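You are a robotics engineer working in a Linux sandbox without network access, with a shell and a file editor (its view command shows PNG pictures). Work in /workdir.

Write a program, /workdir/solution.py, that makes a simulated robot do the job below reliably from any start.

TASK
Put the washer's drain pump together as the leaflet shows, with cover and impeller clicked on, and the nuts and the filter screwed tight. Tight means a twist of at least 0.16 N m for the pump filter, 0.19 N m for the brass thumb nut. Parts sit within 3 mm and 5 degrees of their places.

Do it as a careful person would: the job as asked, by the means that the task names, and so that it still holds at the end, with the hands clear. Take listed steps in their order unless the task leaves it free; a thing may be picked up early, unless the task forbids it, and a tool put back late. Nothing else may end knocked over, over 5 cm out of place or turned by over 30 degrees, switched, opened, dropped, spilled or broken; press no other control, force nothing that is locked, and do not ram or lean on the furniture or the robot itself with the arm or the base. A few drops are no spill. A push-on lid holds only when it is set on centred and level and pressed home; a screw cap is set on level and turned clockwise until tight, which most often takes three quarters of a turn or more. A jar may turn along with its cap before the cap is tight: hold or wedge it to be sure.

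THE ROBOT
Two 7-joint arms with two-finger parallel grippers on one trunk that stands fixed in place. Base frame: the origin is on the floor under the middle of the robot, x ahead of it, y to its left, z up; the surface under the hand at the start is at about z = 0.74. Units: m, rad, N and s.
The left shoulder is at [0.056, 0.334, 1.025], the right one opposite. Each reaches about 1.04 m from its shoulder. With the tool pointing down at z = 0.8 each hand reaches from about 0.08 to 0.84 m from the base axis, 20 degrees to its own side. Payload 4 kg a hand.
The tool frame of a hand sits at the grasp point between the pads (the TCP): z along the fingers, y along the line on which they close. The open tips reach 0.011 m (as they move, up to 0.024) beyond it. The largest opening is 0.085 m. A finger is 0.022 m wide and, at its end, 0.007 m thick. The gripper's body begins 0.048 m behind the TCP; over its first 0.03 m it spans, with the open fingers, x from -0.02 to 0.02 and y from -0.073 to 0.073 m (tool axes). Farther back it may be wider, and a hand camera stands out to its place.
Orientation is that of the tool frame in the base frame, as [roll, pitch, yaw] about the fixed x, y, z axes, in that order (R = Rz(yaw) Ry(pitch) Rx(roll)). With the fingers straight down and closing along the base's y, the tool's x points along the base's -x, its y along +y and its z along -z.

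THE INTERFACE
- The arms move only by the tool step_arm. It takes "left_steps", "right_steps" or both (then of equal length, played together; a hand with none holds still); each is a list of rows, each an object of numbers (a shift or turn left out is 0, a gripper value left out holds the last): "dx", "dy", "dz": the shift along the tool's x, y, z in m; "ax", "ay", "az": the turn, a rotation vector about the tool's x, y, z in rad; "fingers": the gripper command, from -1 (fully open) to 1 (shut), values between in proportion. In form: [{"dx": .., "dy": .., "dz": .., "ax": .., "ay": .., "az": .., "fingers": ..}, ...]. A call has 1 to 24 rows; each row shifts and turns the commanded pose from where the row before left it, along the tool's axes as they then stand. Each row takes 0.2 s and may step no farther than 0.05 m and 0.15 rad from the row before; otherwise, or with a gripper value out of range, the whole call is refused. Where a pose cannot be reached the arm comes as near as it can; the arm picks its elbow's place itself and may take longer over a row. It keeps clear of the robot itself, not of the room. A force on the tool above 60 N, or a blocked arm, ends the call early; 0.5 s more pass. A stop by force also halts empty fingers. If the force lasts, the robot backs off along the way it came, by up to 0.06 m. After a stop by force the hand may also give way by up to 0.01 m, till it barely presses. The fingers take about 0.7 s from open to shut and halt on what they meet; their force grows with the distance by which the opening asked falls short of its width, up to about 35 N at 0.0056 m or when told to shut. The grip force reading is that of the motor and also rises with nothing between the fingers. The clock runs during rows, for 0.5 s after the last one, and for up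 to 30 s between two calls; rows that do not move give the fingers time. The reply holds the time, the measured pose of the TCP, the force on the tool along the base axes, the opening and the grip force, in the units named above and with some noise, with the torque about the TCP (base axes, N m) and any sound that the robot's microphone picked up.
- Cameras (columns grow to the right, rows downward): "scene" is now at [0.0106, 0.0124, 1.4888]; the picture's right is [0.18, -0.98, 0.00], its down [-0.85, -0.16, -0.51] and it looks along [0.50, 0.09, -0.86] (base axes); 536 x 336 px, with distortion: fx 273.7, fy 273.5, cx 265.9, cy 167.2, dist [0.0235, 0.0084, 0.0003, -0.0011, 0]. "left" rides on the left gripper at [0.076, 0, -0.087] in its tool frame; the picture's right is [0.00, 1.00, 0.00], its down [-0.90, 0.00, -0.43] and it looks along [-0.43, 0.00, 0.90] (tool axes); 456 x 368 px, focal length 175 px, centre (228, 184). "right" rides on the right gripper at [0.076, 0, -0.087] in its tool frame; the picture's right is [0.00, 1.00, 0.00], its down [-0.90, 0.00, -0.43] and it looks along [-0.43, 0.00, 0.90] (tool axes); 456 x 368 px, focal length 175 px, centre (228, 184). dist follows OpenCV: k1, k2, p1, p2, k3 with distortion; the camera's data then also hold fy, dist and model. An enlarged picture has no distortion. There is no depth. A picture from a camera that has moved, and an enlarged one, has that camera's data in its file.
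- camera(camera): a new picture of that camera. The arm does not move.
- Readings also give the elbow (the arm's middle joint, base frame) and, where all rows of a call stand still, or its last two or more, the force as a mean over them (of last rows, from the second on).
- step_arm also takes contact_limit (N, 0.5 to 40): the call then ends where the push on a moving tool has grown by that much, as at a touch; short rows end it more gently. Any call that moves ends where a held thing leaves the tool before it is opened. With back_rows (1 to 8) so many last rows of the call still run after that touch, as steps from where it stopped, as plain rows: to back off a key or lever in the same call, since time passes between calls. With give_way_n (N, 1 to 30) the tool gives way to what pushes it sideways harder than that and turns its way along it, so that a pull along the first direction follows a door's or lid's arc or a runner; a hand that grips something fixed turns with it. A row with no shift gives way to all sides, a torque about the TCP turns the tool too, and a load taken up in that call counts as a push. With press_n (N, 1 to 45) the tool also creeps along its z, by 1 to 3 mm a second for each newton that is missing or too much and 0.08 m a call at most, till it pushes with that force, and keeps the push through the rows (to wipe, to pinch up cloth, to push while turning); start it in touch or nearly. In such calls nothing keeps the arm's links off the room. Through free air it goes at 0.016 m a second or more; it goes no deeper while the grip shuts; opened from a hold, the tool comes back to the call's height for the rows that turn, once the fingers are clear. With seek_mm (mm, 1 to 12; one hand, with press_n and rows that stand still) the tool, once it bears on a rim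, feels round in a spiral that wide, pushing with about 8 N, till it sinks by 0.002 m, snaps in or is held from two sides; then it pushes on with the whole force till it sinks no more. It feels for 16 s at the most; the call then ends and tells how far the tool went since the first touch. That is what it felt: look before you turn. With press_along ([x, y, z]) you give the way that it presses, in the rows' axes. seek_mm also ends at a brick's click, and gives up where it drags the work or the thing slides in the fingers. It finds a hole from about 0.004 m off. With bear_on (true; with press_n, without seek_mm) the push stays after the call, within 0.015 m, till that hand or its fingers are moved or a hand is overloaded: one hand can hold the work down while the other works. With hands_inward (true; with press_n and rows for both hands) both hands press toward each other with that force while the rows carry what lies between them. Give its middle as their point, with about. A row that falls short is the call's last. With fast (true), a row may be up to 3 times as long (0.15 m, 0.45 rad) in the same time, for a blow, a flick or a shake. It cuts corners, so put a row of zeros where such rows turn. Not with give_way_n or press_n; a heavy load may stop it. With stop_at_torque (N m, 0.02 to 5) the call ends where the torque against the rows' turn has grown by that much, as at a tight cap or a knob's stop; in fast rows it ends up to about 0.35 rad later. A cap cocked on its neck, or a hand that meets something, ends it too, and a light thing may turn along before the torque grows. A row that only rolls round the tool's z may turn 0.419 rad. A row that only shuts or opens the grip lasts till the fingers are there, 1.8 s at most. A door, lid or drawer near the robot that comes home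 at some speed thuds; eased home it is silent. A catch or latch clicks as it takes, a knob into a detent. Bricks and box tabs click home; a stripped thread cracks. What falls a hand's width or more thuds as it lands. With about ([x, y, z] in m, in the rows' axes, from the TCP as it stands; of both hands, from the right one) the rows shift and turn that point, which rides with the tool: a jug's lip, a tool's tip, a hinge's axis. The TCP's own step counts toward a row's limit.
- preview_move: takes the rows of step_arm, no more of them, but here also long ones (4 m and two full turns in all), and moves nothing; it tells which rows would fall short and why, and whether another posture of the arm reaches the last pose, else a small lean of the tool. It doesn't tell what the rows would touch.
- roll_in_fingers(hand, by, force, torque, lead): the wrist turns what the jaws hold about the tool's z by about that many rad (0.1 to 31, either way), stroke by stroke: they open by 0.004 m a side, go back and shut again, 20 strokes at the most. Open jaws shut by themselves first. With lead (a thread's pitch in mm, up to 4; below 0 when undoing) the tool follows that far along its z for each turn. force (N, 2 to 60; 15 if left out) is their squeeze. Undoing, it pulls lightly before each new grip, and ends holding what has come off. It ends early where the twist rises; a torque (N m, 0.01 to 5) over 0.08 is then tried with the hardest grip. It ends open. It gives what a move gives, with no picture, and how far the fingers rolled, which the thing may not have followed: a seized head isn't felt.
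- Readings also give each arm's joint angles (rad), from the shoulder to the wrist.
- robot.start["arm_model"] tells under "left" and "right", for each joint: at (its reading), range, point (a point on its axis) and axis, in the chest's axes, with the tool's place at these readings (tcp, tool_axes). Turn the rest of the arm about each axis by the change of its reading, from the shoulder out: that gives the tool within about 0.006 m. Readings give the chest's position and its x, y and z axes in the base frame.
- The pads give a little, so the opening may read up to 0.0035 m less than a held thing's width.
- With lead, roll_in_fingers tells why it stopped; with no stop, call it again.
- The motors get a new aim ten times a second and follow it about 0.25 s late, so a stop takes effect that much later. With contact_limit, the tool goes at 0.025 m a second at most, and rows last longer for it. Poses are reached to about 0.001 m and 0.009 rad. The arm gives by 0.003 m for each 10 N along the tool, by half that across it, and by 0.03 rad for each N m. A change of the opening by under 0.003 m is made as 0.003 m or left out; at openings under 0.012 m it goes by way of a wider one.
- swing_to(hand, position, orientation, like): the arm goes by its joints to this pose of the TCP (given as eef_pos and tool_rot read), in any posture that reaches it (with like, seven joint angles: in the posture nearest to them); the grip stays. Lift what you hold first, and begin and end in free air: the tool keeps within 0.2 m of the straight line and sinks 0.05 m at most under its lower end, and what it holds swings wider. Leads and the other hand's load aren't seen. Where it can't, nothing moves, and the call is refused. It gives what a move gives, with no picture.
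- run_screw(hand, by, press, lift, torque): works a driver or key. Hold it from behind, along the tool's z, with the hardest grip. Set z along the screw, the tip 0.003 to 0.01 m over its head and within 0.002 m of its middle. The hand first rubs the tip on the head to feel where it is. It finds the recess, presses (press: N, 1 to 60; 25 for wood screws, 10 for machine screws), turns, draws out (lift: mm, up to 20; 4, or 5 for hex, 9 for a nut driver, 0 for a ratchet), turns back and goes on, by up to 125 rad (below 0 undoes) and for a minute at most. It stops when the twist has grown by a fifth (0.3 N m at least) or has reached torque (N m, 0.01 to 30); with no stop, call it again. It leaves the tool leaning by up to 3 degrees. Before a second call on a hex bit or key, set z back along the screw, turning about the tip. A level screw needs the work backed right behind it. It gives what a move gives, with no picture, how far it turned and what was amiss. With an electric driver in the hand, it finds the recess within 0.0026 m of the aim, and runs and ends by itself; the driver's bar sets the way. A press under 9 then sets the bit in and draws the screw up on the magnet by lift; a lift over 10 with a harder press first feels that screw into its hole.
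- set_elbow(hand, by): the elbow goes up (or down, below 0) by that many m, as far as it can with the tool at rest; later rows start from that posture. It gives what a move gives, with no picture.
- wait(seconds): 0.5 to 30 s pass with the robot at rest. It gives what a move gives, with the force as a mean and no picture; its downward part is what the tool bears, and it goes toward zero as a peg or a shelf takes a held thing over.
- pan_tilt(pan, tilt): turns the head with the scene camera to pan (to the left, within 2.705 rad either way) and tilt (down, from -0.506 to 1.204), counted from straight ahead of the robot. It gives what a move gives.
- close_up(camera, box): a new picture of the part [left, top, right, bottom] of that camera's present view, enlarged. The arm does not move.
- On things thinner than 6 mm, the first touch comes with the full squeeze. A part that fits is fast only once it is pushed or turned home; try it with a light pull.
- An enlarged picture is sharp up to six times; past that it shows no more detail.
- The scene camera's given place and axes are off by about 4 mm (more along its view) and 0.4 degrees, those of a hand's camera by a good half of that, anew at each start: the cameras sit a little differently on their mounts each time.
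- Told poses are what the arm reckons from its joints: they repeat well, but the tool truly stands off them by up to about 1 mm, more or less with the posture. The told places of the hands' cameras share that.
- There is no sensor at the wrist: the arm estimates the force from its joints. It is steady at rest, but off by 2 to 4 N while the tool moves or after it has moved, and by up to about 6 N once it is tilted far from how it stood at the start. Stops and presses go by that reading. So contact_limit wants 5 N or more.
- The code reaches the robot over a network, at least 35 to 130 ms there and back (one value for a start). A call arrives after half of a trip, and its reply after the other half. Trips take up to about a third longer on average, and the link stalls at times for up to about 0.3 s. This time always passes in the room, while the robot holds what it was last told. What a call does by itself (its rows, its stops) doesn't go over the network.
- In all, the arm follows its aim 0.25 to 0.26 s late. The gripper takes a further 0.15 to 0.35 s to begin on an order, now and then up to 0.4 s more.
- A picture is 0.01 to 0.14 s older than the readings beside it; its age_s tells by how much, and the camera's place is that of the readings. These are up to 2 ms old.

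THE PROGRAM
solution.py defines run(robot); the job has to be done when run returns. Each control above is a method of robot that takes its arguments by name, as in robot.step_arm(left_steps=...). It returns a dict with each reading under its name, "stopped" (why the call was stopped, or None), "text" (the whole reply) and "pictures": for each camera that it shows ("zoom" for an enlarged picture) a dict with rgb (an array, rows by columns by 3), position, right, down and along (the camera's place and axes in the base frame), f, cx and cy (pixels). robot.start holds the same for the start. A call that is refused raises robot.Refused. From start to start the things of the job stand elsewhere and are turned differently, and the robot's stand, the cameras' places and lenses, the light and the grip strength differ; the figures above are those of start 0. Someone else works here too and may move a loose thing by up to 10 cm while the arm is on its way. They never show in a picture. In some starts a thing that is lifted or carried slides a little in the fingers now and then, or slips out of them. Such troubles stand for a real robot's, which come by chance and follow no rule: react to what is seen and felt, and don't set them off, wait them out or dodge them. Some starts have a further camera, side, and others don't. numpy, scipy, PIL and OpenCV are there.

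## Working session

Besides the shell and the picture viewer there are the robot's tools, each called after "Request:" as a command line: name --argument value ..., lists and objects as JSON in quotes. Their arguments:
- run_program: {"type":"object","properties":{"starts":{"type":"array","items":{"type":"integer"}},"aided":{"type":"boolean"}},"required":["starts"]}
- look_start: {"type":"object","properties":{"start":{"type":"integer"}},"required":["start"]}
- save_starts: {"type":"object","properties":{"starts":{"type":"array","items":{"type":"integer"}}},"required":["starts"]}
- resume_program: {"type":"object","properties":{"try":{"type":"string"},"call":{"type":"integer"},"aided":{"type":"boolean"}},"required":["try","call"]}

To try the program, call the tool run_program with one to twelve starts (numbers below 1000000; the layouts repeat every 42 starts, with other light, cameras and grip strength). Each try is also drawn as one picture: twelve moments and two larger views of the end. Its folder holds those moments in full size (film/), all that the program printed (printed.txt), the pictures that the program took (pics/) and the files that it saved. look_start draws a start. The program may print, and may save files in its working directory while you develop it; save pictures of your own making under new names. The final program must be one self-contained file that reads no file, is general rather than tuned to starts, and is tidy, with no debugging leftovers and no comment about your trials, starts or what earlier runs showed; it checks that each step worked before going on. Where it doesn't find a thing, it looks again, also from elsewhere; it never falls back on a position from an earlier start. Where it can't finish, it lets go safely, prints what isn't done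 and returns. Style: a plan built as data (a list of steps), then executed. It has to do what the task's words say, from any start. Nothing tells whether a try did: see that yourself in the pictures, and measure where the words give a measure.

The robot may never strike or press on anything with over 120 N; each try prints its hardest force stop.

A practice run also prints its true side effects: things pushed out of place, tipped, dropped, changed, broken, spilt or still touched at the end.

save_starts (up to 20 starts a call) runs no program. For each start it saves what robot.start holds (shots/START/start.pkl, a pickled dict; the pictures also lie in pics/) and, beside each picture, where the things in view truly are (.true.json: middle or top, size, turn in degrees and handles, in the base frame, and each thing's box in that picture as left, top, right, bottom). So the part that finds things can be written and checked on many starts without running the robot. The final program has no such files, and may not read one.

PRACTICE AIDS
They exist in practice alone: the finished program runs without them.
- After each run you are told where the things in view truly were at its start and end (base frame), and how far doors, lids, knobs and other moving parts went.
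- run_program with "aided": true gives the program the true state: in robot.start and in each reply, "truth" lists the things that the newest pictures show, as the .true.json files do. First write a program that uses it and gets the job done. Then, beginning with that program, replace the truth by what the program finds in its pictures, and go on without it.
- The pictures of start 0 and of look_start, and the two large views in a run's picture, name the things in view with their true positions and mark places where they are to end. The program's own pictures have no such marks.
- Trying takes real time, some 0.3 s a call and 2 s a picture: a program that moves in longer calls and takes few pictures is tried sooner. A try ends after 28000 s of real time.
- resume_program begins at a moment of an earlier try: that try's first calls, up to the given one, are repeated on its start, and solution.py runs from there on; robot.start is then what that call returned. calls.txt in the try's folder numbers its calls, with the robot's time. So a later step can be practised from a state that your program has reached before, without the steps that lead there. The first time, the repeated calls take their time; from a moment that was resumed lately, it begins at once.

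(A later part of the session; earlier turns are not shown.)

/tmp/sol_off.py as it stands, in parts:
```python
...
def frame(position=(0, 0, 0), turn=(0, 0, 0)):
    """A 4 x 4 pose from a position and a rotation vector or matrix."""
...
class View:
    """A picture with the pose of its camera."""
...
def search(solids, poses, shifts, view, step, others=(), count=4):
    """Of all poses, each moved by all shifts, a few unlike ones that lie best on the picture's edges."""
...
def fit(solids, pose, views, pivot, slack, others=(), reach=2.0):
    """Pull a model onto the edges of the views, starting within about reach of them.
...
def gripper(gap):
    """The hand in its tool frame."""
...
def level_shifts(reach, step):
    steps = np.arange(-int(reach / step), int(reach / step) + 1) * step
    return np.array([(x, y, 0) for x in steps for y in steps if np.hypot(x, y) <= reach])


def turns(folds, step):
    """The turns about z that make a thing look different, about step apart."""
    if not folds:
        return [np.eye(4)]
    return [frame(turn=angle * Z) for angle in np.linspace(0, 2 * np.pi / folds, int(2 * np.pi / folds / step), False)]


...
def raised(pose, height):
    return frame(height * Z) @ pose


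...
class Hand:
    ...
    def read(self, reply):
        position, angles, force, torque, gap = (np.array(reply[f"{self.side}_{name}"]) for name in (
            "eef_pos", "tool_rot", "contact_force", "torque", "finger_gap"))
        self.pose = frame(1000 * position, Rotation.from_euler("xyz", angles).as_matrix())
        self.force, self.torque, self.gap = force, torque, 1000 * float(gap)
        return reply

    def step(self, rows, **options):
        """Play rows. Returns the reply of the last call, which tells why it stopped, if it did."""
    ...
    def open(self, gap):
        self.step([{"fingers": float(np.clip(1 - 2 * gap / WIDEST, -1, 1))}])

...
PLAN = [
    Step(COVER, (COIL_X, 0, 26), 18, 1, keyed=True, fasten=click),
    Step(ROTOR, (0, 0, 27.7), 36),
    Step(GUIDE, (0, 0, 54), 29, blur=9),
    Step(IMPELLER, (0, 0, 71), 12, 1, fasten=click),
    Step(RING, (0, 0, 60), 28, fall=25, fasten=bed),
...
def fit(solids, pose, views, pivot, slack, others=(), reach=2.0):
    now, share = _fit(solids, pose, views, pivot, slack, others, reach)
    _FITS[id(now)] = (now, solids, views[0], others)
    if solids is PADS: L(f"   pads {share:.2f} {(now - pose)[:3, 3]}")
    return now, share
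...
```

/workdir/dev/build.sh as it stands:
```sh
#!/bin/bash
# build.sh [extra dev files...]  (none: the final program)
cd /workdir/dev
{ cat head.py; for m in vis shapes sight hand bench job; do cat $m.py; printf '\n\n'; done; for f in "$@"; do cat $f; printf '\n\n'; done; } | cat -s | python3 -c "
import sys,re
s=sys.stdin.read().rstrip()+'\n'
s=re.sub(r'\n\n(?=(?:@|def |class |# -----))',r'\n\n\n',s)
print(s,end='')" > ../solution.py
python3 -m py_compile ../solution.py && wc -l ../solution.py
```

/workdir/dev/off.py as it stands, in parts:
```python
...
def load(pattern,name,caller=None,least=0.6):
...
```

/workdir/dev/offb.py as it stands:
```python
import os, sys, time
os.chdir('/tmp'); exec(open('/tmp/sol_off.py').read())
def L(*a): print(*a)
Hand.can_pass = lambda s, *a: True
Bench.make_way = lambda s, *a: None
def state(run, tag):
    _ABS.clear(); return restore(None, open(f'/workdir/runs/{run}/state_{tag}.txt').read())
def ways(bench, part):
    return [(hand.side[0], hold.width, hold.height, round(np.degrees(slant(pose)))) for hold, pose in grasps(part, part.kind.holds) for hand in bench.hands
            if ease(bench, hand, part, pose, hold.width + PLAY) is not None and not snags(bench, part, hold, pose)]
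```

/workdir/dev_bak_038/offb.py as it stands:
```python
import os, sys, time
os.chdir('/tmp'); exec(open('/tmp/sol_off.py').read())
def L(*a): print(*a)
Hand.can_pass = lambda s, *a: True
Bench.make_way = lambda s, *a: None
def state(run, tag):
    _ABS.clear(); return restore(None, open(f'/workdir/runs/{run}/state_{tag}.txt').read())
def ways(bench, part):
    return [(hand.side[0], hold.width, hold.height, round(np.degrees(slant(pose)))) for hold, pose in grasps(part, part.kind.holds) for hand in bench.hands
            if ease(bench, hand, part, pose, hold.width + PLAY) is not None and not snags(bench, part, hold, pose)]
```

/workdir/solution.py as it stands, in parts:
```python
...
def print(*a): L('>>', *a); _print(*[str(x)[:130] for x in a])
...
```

View /tmp/m.png

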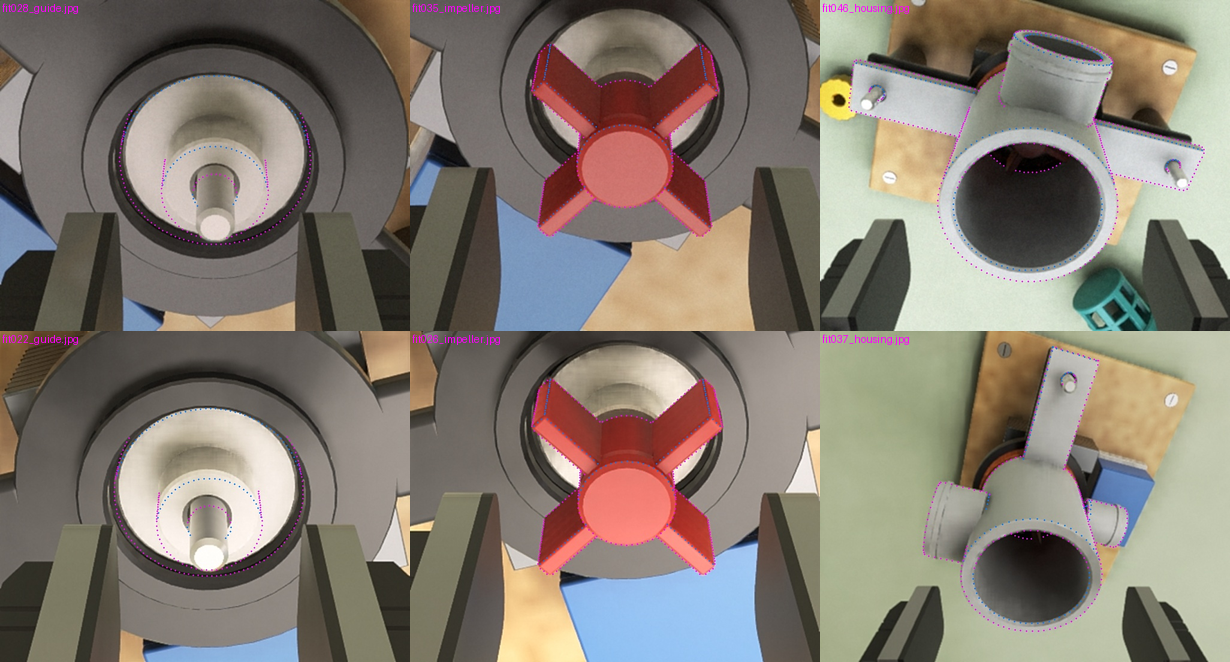

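```bash
cd /workdir; grep -h " inspect \[" runs/03[378]_*/log.txt | awk '{print $2,$4}' | python3 -c "
import sys,collections,numpy as np
d=collections.defaultdict(list)
for l in sys.stdin: k,v=l.split(); d[k].append(float(v))
for k,v in d.items(): print(k,len(v),np.percentile(v,[0,5,50,100]))
"; cd dev; ./build.sh debug.py; cp ../solution.py /tmp/sol_off.py; cat > /tmp/t22.py <<'EOF'
exec(open('/workdir/dev/offb.py').read())
import glob, collections
def L(*a): pass
best_fit = _best; fit = _fit
res = collections.defaultdict(list)
for run in ['038_start63','038_start68','038_start105','038_start42','038_start44','038_start45','038_start46','038_start47','037_start55','037_start57']:
    D = [pickle.load(open(f, 'rb')) for f in sorted(glob.glob(f'/workdir/runs/{run}/fit*.pkl'))]
    for k, (n, name, caller) in {1: (0, 'body', 'sight_pump'), 2: (1, 'rotor', 'inspect'), 3: (2, 'guide', 'inspect'), 4: (3, 'body', 'sight_pump'), 6: (5, 'housing', 'inspect'), 8: (5, 'housing', 'inspect')}.items():
        c = [d for d in D if len(d['absorbed']) == n and d['name'] == name and d['caller'] == caller]
        if not c: continue
        d = c[-1]; cam = d['cam']
        pic = dict(position=cam[:3,3]/1000, right=cam[:3,0], down=cam[:3,1], along=cam[:3,2], f=d['f'], cx=d['centre'][0]+.5, cy=d['centre'][1]+.5, rgb=cv2.imdecode(d['png'],1))
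        view = View(pic, covers=[(gripper(round(d['gap'])), d['tool'])])
        b = state(run, f'done{n}'); step = PLAN[k]; kind = step.kind
        seat = b.body.pose @ frame(step.seat); expected = raised(seat, step.proud); others = [(b.body.kind.solids, b.body.pose)]
        angles = turns(0 if step.keyed else kind.folds, 0.1)
        shifts = np.concatenate([level_shifts(2.2, 0.7) + h * Z for h in np.arange(-8, 12 + step.fall, 0.7)])
        starts = search(kind.solids, [expected @ t for t in angles], shifts, view, 0.7, others)
        pose, share = best_fit([expected, *starts], lambda p: fit(kind.solids, p, [view], p, [0.5, 0.5, 5, 0.01, 0.01, 0.1], others, 1.5))
        res[kind.name].append(f'{share:.2f}/{(pose - seat)[2, 3]:.0f}')
for k, v in res.items(): print(k, *v)
EOF
python3 /tmp/t22.py 2>&1 | tail
```

```text
cover 34 [0.93 0.95 1.   1.  ]
rotor 33 [0.75  0.792 0.85  0.89 ]
guide 33 [0.56 0.59 0.66 0.82]
impeller 33 [0.94 0.94 0.96 0.97]
ring 46 [0.39   0.7775 0.895  0.95  ]
housing 32 [0.66  0.68  0.765 0.87 ]
nut 192 [0.74 0.78 0.83 0.93]
filter 96 [0.79   0.8175 0.87   0.97  ]
1763 ../solution.py
magnet rotor 0.50/5 0.50/3 0.46/7 0.49/2 0.49/2 0.43/4 0.55/3 0.51/5 0.50/4 0.53/4
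shaft guide 0.68/1 0.64/2 0.69/2 0.62/1 0.68/1 0.60/2 0.66/-2 0.69/1 0.68/2 0.64/2
impeller 0.38/9 0.37/9 0.41/7 0.35/9 0.40/9 0.41/10 0.42/8 0.43/8 0.39/13 0.38/9
seal ring 0.36/-0 0.39/1 0.45/-1 0.38/1 0.39/1 0.40/1 0.41/1 0.45/-1 0.45/-0 0.39/1
brass thumb nut 0.06/5 0.58/6 0.03/4 0.45/-6 0.29/-4 0.18/3 0.35/17 0.36/-8 0.27/9 0.19/-6
pump filter 0.33/-1 0.28/14 0.29/1 0.35/-2 0.33/-1 0.31/0 0.31/5 0.34/-2 0.27/5 0.26/-2
```

```bash
cd /workdir/dev; ls; cat build.sh
```

```text
_state.py
bench.py
build.sh
debug.py
e1.py
e2.py
e3.py
e4.py
e5.py
e6.py
ed.py
explib.py
hand.py
head.py
job.py
meas.py
mont.py
off.py
offb.py
res.sh
shapes.py
sight.py
simrec.py
stats.py
tights.py
vis.py
x1.py
x2.py
x3.py
x4.py
x5.py
x6.py
x7.py
#!/bin/bash
# build.sh [extra dev files...]  (none: the final program)
cd /workdir/dev
{ cat head.py; for m in vis shapes sight hand bench job; do cat $m.py; printf '\n\n'; done; for f in "$@"; do cat $f; printf '\n\n'; done; } | cat -s | python3 -c "
import sys,re
s=sys.stdin.read().rstrip()+'\n'
s=re.sub(r'\n\n(?=(?:@|def |class |# -----))',r'\n\n\n',s)
print(s,end='')" > ../solution.py
python3 -m py_compile ../solution.py && wc -l ../solution.py
```

```bash
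cd /workdir/dev; ./build.sh; wc ../solution.py; sed -n 1,420p ../solution.py
```

```text
1652 ../solution.py
 1652 10209 78110 ../solution.py
"""Puts the washer's drain pump together in the order of its leaflet.

The hand cameras find each thing by its colour and fit a model of its edges to a close picture.
PLAN lists the steps. In each, a part is taken, aimed over its seat, lowered by feel, seen to
sit right, and then clicked on, bedded or screwed tight. A step that goes wrong is taken up anew
from a fresh look at the table; a part that has fallen over is set up again first.

Lengths are in millimetres, and poses are 4 x 4 matrices in the robot's base frame.
"""
from contextlib import contextmanager
from copy import copy
from dataclasses import dataclass, replace
from functools import lru_cache
from itertools import product

import cv2
import numpy as np
from numpy.linalg import inv
from scipy.spatial.transform import Rotation


# ---------------------------------------------------------------- Geometry, and fitting models to pictures

X, Y, Z = np.eye(3)


def unit(v):
    v = np.asarray(v, float)
    return v / np.maximum(np.linalg.norm(v, axis=-1, keepdims=True), 1e-12)


def frame(position=(0, 0, 0), turn=(0, 0, 0)):
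    """A 4 x 4 pose from a position and a rotation vector or matrix."""
    pose = np.eye(4)
    turn = np.asarray(turn, float)
    pose[:3, :3] = turn if turn.ndim == 2 else Rotation.from_rotvec(turn).as_matrix()
    pose[:3, 3] = position
    return pose


def carry(pose, points):
    return np.asarray(points, float) @ pose[:3, :3].T + pose[:3, 3]


def rotvec(pose):
    return Rotation.from_matrix(pose[:3, :3]).as_rotvec()


def yaw(pose):
    return np.arctan2(pose[1, 0], pose[0, 0])


def tilt(pose):
    """How far a thing is from standing upright."""
    return np.arccos(np.clip(pose[2, 2], -1, 1))


def slant(pose):
    """How far the tool is from pointing down."""
    return np.pi - tilt(pose)


def slab(start, way, low, high):
    way = np.where(np.abs(way) < 1e-9, 1e-9, way)
    a, b = (low - start) / way, (high - start) / way
    return np.minimum(a, b), np.maximum(a, b)


class Box:
    def __init__(self, x, y, z, bevel=0.0, at=None):
        self.low, self.high = np.array([x, y, z], float).T
        self.bevel, self.at = bevel, np.eye(4) if at is None else at

    def edges(self, eye, pitch):
        """Points of the edges, each with its tangent and the normals of its two faces."""
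        low, high = self.low + self.bevel, self.high - self.bevel
        for i in range(3):
            j, k = (i + 1) % 3, (i + 2) % 3
            count = max(1, int((high[i] - low[i]) / pitch + 0.31))
            for sj in (-1, 1):
                for sk in (-1, 1):
                    points = np.zeros((count, 3))
                    points[:, i] = low[i] + (np.arange(count) + 0.5) / count * (high[i] - low[i])
                    points[:, j] = high[j] if sj > 0 else low[j]
                    points[:, k] = high[k] if sk > 0 else low[k]
                    yield points, np.eye(3)[i], sj * np.eye(3)[j], sk * np.eye(3)[k]

    def depth(self, start, way):
        """The share of each way that runs inside the solid."""
        rind = 0.15 + 0.35 * self.bevel
        near, far = slab(start, way, self.low + rind, self.high - rind)
        return np.minimum(far.min(1), 1) - np.maximum(near.max(1), 0)

    def distance(self, points):
        out = np.maximum(self.low - points, points - self.high)
        return np.linalg.norm(np.maximum(out, 0), axis=1) + np.minimum(out.max(1), 0)


class Tube:
    def __init__(self, radius, z, bevel=0.0, bore=0.0, at=None):
        self.radius, self.z, self.bore = radius, z, bore
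        self.bevel, self.at = bevel, np.eye(4) if at is None else at

    def edges(self, eye, pitch):
        low, high = self.z[0] + self.bevel, self.z[1] - self.bevel
        for radius, side in ((self.radius - self.bevel, 1), (self.bore + self.bevel, -1))[:2 if self.bore else 1]:
            count = max(16, int(2 * np.pi * radius / pitch + 0.31))
            angle = np.arange(count) * 2 * np.pi / count
            out = np.column_stack([np.cos(angle), np.sin(angle), 0 * angle])
            for height, face in ((low, -Z), (high, Z)):
                yield radius * out + height * Z, np.cross(Z, out), side * out, face
        count = max(1, int((high - low) / pitch + 0.31))
        heights = low + (np.arange(count) + 0.5) / count * (high - low)
        spread = np.arccos(min(1.0, self.radius / max(np.hypot(*eye[:2]), 1e-6)))
        for side in (-1, 1):
            angle = np.arctan2(eye[1], eye[0]) + side * spread
            out = np.array([np.cos(angle), np.sin(angle), 0])
            across = np.cross(Z, out) * 0.01
            yield (self.radius - self.bevel) * out + heights[:, None] * Z, Z, out + across, out - across

    def depth(self, start, way):
        rind = 0.15 + 0.35 * self.bevel
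        a = np.maximum((way[:, :2] ** 2).sum(1), 1e-12)
        middle = -(start[:, :2] * way[:, :2]).sum(1) / a
        miss = (start[:, :2] ** 2).sum(1) - a * middle ** 2
        near, far = np.clip(slab(start[:, 2], way[:, 2], self.z[0] + rind, self.z[1] - rind), 0, 1)

        def within(radius):
            half = np.sqrt(np.maximum(radius ** 2 - miss, 0) / a)
            return np.maximum(np.minimum(far, middle + half) - np.maximum(near, middle - half), 0)
        return within(self.radius - rind) - (within(self.bore + rind) if self.bore else 0)

    def distance(self, points):
        radius = np.hypot(points[:, 0], points[:, 1])
        out = np.column_stack([np.maximum(radius - self.radius, self.bore - radius if self.bore else -np.inf),
                               np.maximum(self.z[0] - points[:, 2], points[:, 2] - self.z[1])])
        return np.linalg.norm(np.maximum(out, 0), axis=1) + np.minimum(out.max(1), 0)


def shifted(solid, pose):
    twin = copy(solid)
    twin.at = pose @ solid.at
    return twin


@lru_cache(maxsize=400)
def skin(solids):
    """Points along all edges of the solids."""
    eyes = [1000 * way for way in (X, Y, -X, -Y)]
    return np.concatenate([carry(solid.at, edge[0]) for solid in solids
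                           for eye in eyes[:4 if isinstance(solid, Tube) else 1] for edge in solid.edges(eye, 5.0)])


def clearance(points, solids, pose):
    """How far the points stay from the solids at a pose, up to 15 mm."""
    own = carry(pose, skin(tuple(solids)))
    near = points[((points > own.min(0) - 15) & (points < own.max(0) + 15)).all(1)]
    return min(solid.distance(carry(inv(pose @ solid.at), near)).min() for solid in solids) if len(near) else 15.0


def outline(solids, eye, pitch):
    """Edge points seen from eye, their tangents, and their kinds: 0 turned away, 1 crease, 2 contour."""
    found = []
    for solid in solids:
        local = carry(inv(solid.at), eye)
        rows = [np.broadcast_arrays(*edge) for edge in solid.edges(local, pitch)]
        points, tangents, one, two = (np.concatenate(column) for column in zip(*rows))
        sight = unit(local - points - solid.bevel * unit(one + two))
        a, b = (one * sight).sum(1, keepdims=True), (two * sight).sum(1, keepdims=True)
        contour = a * b < 0
        points = points + solid.bevel * unit(np.where(contour, np.abs(b) * one + np.abs(a) * two, one + two))
        found.append((carry(solid.at, points), tangents @ solid.at[:3, :3].T,
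                      np.where(contour, 2, a > 0).ravel()))
    return [np.concatenate(column) for column in zip(*found)]


def hidden(points, eye, bodies):
    """Which points are covered by the bodies, given as (solids, pose)."""
    covered = np.zeros(len(points), bool)
    way = eye - points
    for solids, pose in bodies:
        for solid in solids:
            back = inv(pose @ solid.at)
            covered |= solid.depth(carry(back, points), way @ back[:3, :3].T) > 1e-4
    return covered


class View:
    """A picture with the pose of its camera."""

    def __init__(self, picture, correction=np.eye(4), covers=()):
        self.covers = covers
        axes = np.column_stack([picture[name] for name in ("right", "down", "along")])
        self.told = frame(1000 * np.asarray(picture["position"]), Rotation.from_matrix(axes).as_matrix())
        self.pose = self.told @ correction
        self.f, self.centre = picture["f"], np.array([picture["cx"], picture["cy"]]) - 0.5
        self.rgb = np.asarray(picture["rgb"], np.float32)
        self.size = np.array(self.rgb.shape[1::-1])
        self.soft = cv2.GaussianBlur(16 * np.sqrt(self.rgb + 6), (0, 0), 0.8)

    @property
    def eye(self):
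        return self.pose[:3, 3]

    def project(self, points):
        local = (np.asarray(points) - self.eye) @ self.pose[:3, :3]
        return self.f * local[..., :2] / np.maximum(local[..., 2:], 1) + self.centre

    def on_level(self, pixels, height):
        """Where the rays through the pixels meet a level plane."""
        flat = (np.asarray(pixels, float) - self.centre) / self.f
        way = np.concatenate([flat, np.ones_like(flat[..., :1])], -1) @ self.pose[:3, :3].T
        return self.eye + way * (height - self.eye[2]) / np.minimum(way[..., 2:], -1e-3)

    def shows(self, pixels, margin=3):
        return ((pixels > margin) & (pixels < self.size - 1 - margin)).all(-1)

    def sample(self, image, pixels):
        pixels = pixels.astype(np.float32)
        return cv2.remap(image, pixels[..., 0], pixels[..., 1], cv2.INTER_LINEAR, borderMode=cv2.BORDER_REPLICATE)

    def normals(self, points, tangents):
        along = unit(self.project(points + 0.1 * tangents) - self.project(points))
        return np.column_stack([-along[:, 1], along[:, 0]])

    def steps(self, pixels, normals, reach):
        """The colour steps within reach along each normal: their offsets and strengths (0 to 1)."""
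        offsets = np.arange(-reach - 2, reach + 3)
        along = np.column_stack([normals[:, 1], -normals[:, 0]])
        lines = pixels[:, None] + offsets[:, None] * normals[:, None]
        colour = sum(self.sample(self.soft, lines + shift * along[:, None]) for shift in (-1.5, 0, 1.5)) / 3
        slope = np.linalg.norm(colour[:, 2:] - colour[:, :-2], axis=2) / 2
        before, here, after = slope[:, :-2], slope[:, 1:-1], slope[:, 2:]
        peak = (here > before) & (here >= after) & self.shows(lines[:, 2:-2], 1)
        where = offsets[2:-2] + peak * (after - before) / np.maximum(4 * here - 2 * before - 2 * after, 1e-6)
        return where, peak * here ** 2 / (here ** 2 + 6.0 ** 2)

    def grain(self, blur):
        """How strongly, and in which direction, edges run at each pixel (doubled angle, two channels)."""
        gx, gy = (cv2.Sobel(self.soft, cv2.CV_32F, 1 - i, i, scale=0.125) for i in (0, 1))
        xx, xy, yy = (gx * gx).sum(2), (gx * gy).sum(2), (gy * gy).sum(2)
        field = np.dstack([xx - yy, 2 * xy]) / (xx + yy + 6.0 ** 2)[..., None]
        return cv2.GaussianBlur(field, (0, 0), blur) * max(1.0, 0.7 * blur)

    def scale_at(self, point):
        """Pixels to the millimetre at a point."""
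        return self.f / max((point - self.eye) @ self.pose[:3, 2], 1.0)


class Wire:
    """Straight edges, given by their ends, that cover nothing."""
    bevel, at = 0.0, np.eye(4)

    def __init__(self, *lines):
        self.lines = np.array(lines, float)

    def edges(self, eye, pitch):
        for start, end in self.lines:
            count = max(2, int(np.linalg.norm(end - start) / pitch + 0.31))
            yield start + (np.arange(count)[:, None] + 0.5) / count * (end - start), unit(end - start), Z, -Z

    def depth(self, start, way):
        return np.zeros(len(start))

    def distance(self, points):
        return np.full(len(points), np.inf)


def seen_edges(solids, pose, view, others, pitch):
    """The edge points that the view should show, their tangents and their weights."""
    points, tangents, kinds = outline(solids, carry(inv(pose), view.eye), pitch)
    points = carry(pose, points)
    keep = (kinds > 0) & view.shows(view.project(points))
    keep[keep] = ~hidden(points[keep], view.eye, [(solids, pose), *view.covers, *others])
    return points[keep], tangents[keep] @ pose[:3, :3].T, np.where(kinds[keep] == 2, 1.0, 0.3)


def search(solids, poses, shifts, view, step, others=(), count=4):
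    """Of all poses, each moved by all shifts, a few unlike ones that lie best on the picture's edges."""
    field = view.grain(max(0.6, 0.6 * step * view.scale_at(poses[0][:3, 3])))
    scores = np.full((len(poses), len(shifts)), -np.inf)
    for pose, row in zip(poses, scores):
        points, tangents, weights = seen_edges(solids, pose, view, others, max(1.5, step))
        if len(points) < 10:
            continue
        nx, ny = view.normals(points, tangents).T
        wanted = np.column_stack([nx * nx - ny * ny, 2 * nx * ny]) * weights[:, None] / weights.sum()
        row[:] = (view.sample(field, view.project(points + shifts[:, None])) * wanted).sum((1, 2))
    found, least = [], 0.5 * scores.max()
    while not found or len(found) < count and scores.max() > least:
        pose, shift = (items[index] for items, index in zip((poses, shifts), divmod(scores.argmax(), len(shifts))))
        found.append(frame(shift) @ pose)
        alike = (np.array(poses)[:, :3, :3] * pose[:3, :3]).sum((1, 2)) > 1 + 2 * np.cos(0.5)
        scores[np.ix_(alike, np.linalg.norm(shifts - shift, axis=1) < 4.5 * step)] = -np.inf
    return found


def fit(solids, pose, views, pivot, slack, others=(), reach=2.0):
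    """Pull a model onto the edges of the views, starting within about reach of them.

    slack tells how far it may shift along and turn about the axes of pivot.
    Returns the pose and the share of the model's edges that the pictures show.
    """
    change, stiffness = np.zeros(6), np.diag(1 / np.square(slack))
    now, share = pose, 0.0
    for width in reach * np.array([1, 0.7, 0.5, 0.35, 0.25, 0.15, 0.1, 0, 0]):
        normal, pull, met, total = stiffness.copy(), -stiffness @ change, 0.0, 1e-9
        for view in views:
            scale = view.scale_at(now[:3, 3])
            points, tangents, weights = seen_edges(solids, now, view, others, max(0.8, 4 / scale))
            if len(points) < 10:
                continue
            pixels, normals = view.project(points), view.normals(points, tangents)
            sigma = max(width * scale, 0.2 * scale, 0.8)
            offsets, strength = view.steps(pixels, normals, int(3 * sigma) + 1)
            belief = strength * np.exp(-0.5 * (offsets / sigma) ** 2)
            sure = belief.sum(1)
            error = (belief * offsets).sum(1) / np.maximum(sure, 1e-9)
            motions = [np.broadcast_to(axis, points.shape) for axis in pivot[:3, :3].T]
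            motions += [np.cross(axis, points - pivot[:3, 3]) for axis in pivot[:3, :3].T]
            slopes = np.column_stack([((view.project(points + 1e-4 * motion) - pixels) * normals).sum(1) / 1e-4
                                      for motion in motions])
            trust = weights * sure / (sure + 0.15) * 12 / weights.sum() / max(0.12 * scale, 0.3) ** 2
            normal += slopes.T @ (slopes * trust[:, None])
            pull += slopes.T @ (error * trust)
            met += (weights * np.minimum(2 * belief.max(1), 1)).sum()
            total += weights.sum()
        change += np.linalg.solve(normal, pull)
        now, share = pivot @ frame(change[:3], change[3:]) @ inv(pivot) @ pose, met / total
    return now, share


def best_fit(starts, fitter):
    """The best of the fits from several starting poses, the first if none is clearly better."""
    fits = [fitter(pose) for pose in starts]
    best = max(fits, key=lambda found: found[1])
    return best if best[1] > fits[0][1] + 0.03 else fits[0]


# ---------------------------------------------------------------- The shapes of the pump, its parts and the hands

TABLE = 740.0
STUD_Y = 67.0
COIL_X = -55.9
WIDEST = 85.0                       # the opening of the fingers
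SAG = 0.55                          # how far a press leaves the arm's aim past the tool, for each newton
WRIST = 310.0                       # from the TCP back to the wrist
SHORTEST, LONGEST = 300.0, 729.0    # from the shoulder to the wrist
MOST_ROLL = np.radians(135)         # of the hand, either way from pointing its camera outward


def both_sides(make):
    return [solid for side in (1, -1) for solid in make(side)]


def span(side, near, far):
    return sorted((side * near, side * far))


@dataclass(frozen=True)
class Hold:
    """A way to grip a thing."""
    width: float
    height: float       # of the middle of the hold
    past: float         # how far the finger tips reach past that
    turns: tuple = ()   # about z, at which the fingers may close, if not at any
    aside: float = 0.0  # how far from the axis it is
    lean: float = 48    # by how many degrees the tool may lean
    endwise: bool = False   # whether the fingers close along the axis instead of across it


@dataclass(frozen=True, eq=False)
class Kind:
    """What a thing looks like. Its origin is the middle of its underside, its axes are the pump's."""
    name: str
    solids: list
    folds: int      # how often it looks the same in a full turn; 0 if it is round
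    tint: tuple     # log brightness, log red to green, log blue to green, against the table
    spread: tuple   # how far these vary
    patch: tuple    # inner and outer radius and height of the patch that has this tint
    radius: float
    holds: tuple = ()   # the first is for fitting it, all are for moving it
    rests: tuple = (np.eye(4),)
    clarity: float = 1.0    # how well its edges show
    reversible: bool = False    # whether it is the same either way up
    marks: tuple = ()   # those of its solids that tell its front from its back

# The pump body: x points away from the coil, y along the studs, z through the well.
BOARD = Box((-84.6, 44.6), (-79.4, 79.4), (0, 17.6), 0.7)
LEDGES = (0, 18, 45, 62)    # the heights at which something can come to rest there
BODY = Kind("pump body", [
    BOARD,
    Box((-73.9, -37.4), (-27, 27), (17.6, 25.7), 0.5),
    Box((-69.6, -42.2), (-20.8, 20.8), (24, 43.7), 1.5),
    Tube(20, (17.6, 54), bore=11.4),
    Tube(33.8, (53.9, 59.7), 0.4, bore=17.5),
    Tube(22.3, (59, 63.6), 0.4, bore=17.5),
] + both_sides(lambda side: [
    Box((-33.8, 17.9), span(side, 19.1, 33), (17.6, 45.7), 0.2),
    Box((-10.5, 10.5), span(side, 30, 77.4), (54, 59.7), 1.0),
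    Tube(8.6, (17.6, 55), at=frame((0, side * STUD_Y, 0))),
    Tube(8.8, (59, 68.2), 0.4, at=frame((0, side * STUD_Y, 0))),
    Tube(2.7, (67.5, 89.3), 0.7, at=frame((0, side * STUD_Y, 0))),
]), 1, (-0.3, 0.28, -0.16), (0.6, 0.09, 0.09), (35, 85, 18), 95)

RIM = [(14.3, 21.3, 0), (-14.3, 21.3, 0), (-14.3, -21.3, 0), (14.3, -21.3, 0)]
COVER = Kind("coil cover", [Box((-17.25, 17.25), (-24.25, 24.25), (0, 21.9), 0.5), Wire(*zip(RIM, np.roll(RIM, 1, 0)))],
             2, (-0.5, -0.4, 0.68), (0.7, 0.25, 0.25), (0, 18, 15), 30,
             (Hold(49, 14, 8, (0, 180)), Hold(49, 11, 8, (0, 180)), Hold(35, 11, 8, (90, 270))))

ROTOR = Kind("magnet rotor", [Tube(9.9, (0, 23.7), 0.6), Tube(2.95, (23, 54), 0.6)],
             0, (-1.1, 0.07, 0.14), (0.4, 0.12, 0.12), (0, 9, 14), 14, (Hold(6, 48, 7), Hold(20, 13, 7)))

GUIDE = Kind("shaft guide", [Tube(15.95, (0, 5.55), 0.4, bore=3.4), Tube(8.4, (4.4, 15.8), 0.4, bore=3.4)],
             0, (0.12, 0.1, 0.14), (0.2, 0.07, 0.07), (0, 15, 6), 17,
             (Hold(17, 13, 2.5, lean=6), Hold(17, 12, 5), Hold(17, 11, 7), Hold(32, 3, 7)), clarity=0.75)

IMPELLER = Kind("impeller", [Tube(7.5, (0, 16.1), 0.3), Box((-18.8, 18.8), (-1.45, 1.45), (0, 14.8), 0.3),
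                             Box((-1.45, 1.45), (-18.8, 18.8), (0, 14.8), 0.3), Tube(3.2, (0, 0.05))],
                4, (-1.1, 1.25, 0.1), (0.7, 0.35, 0.18), (0, 10, 11), 19,
```

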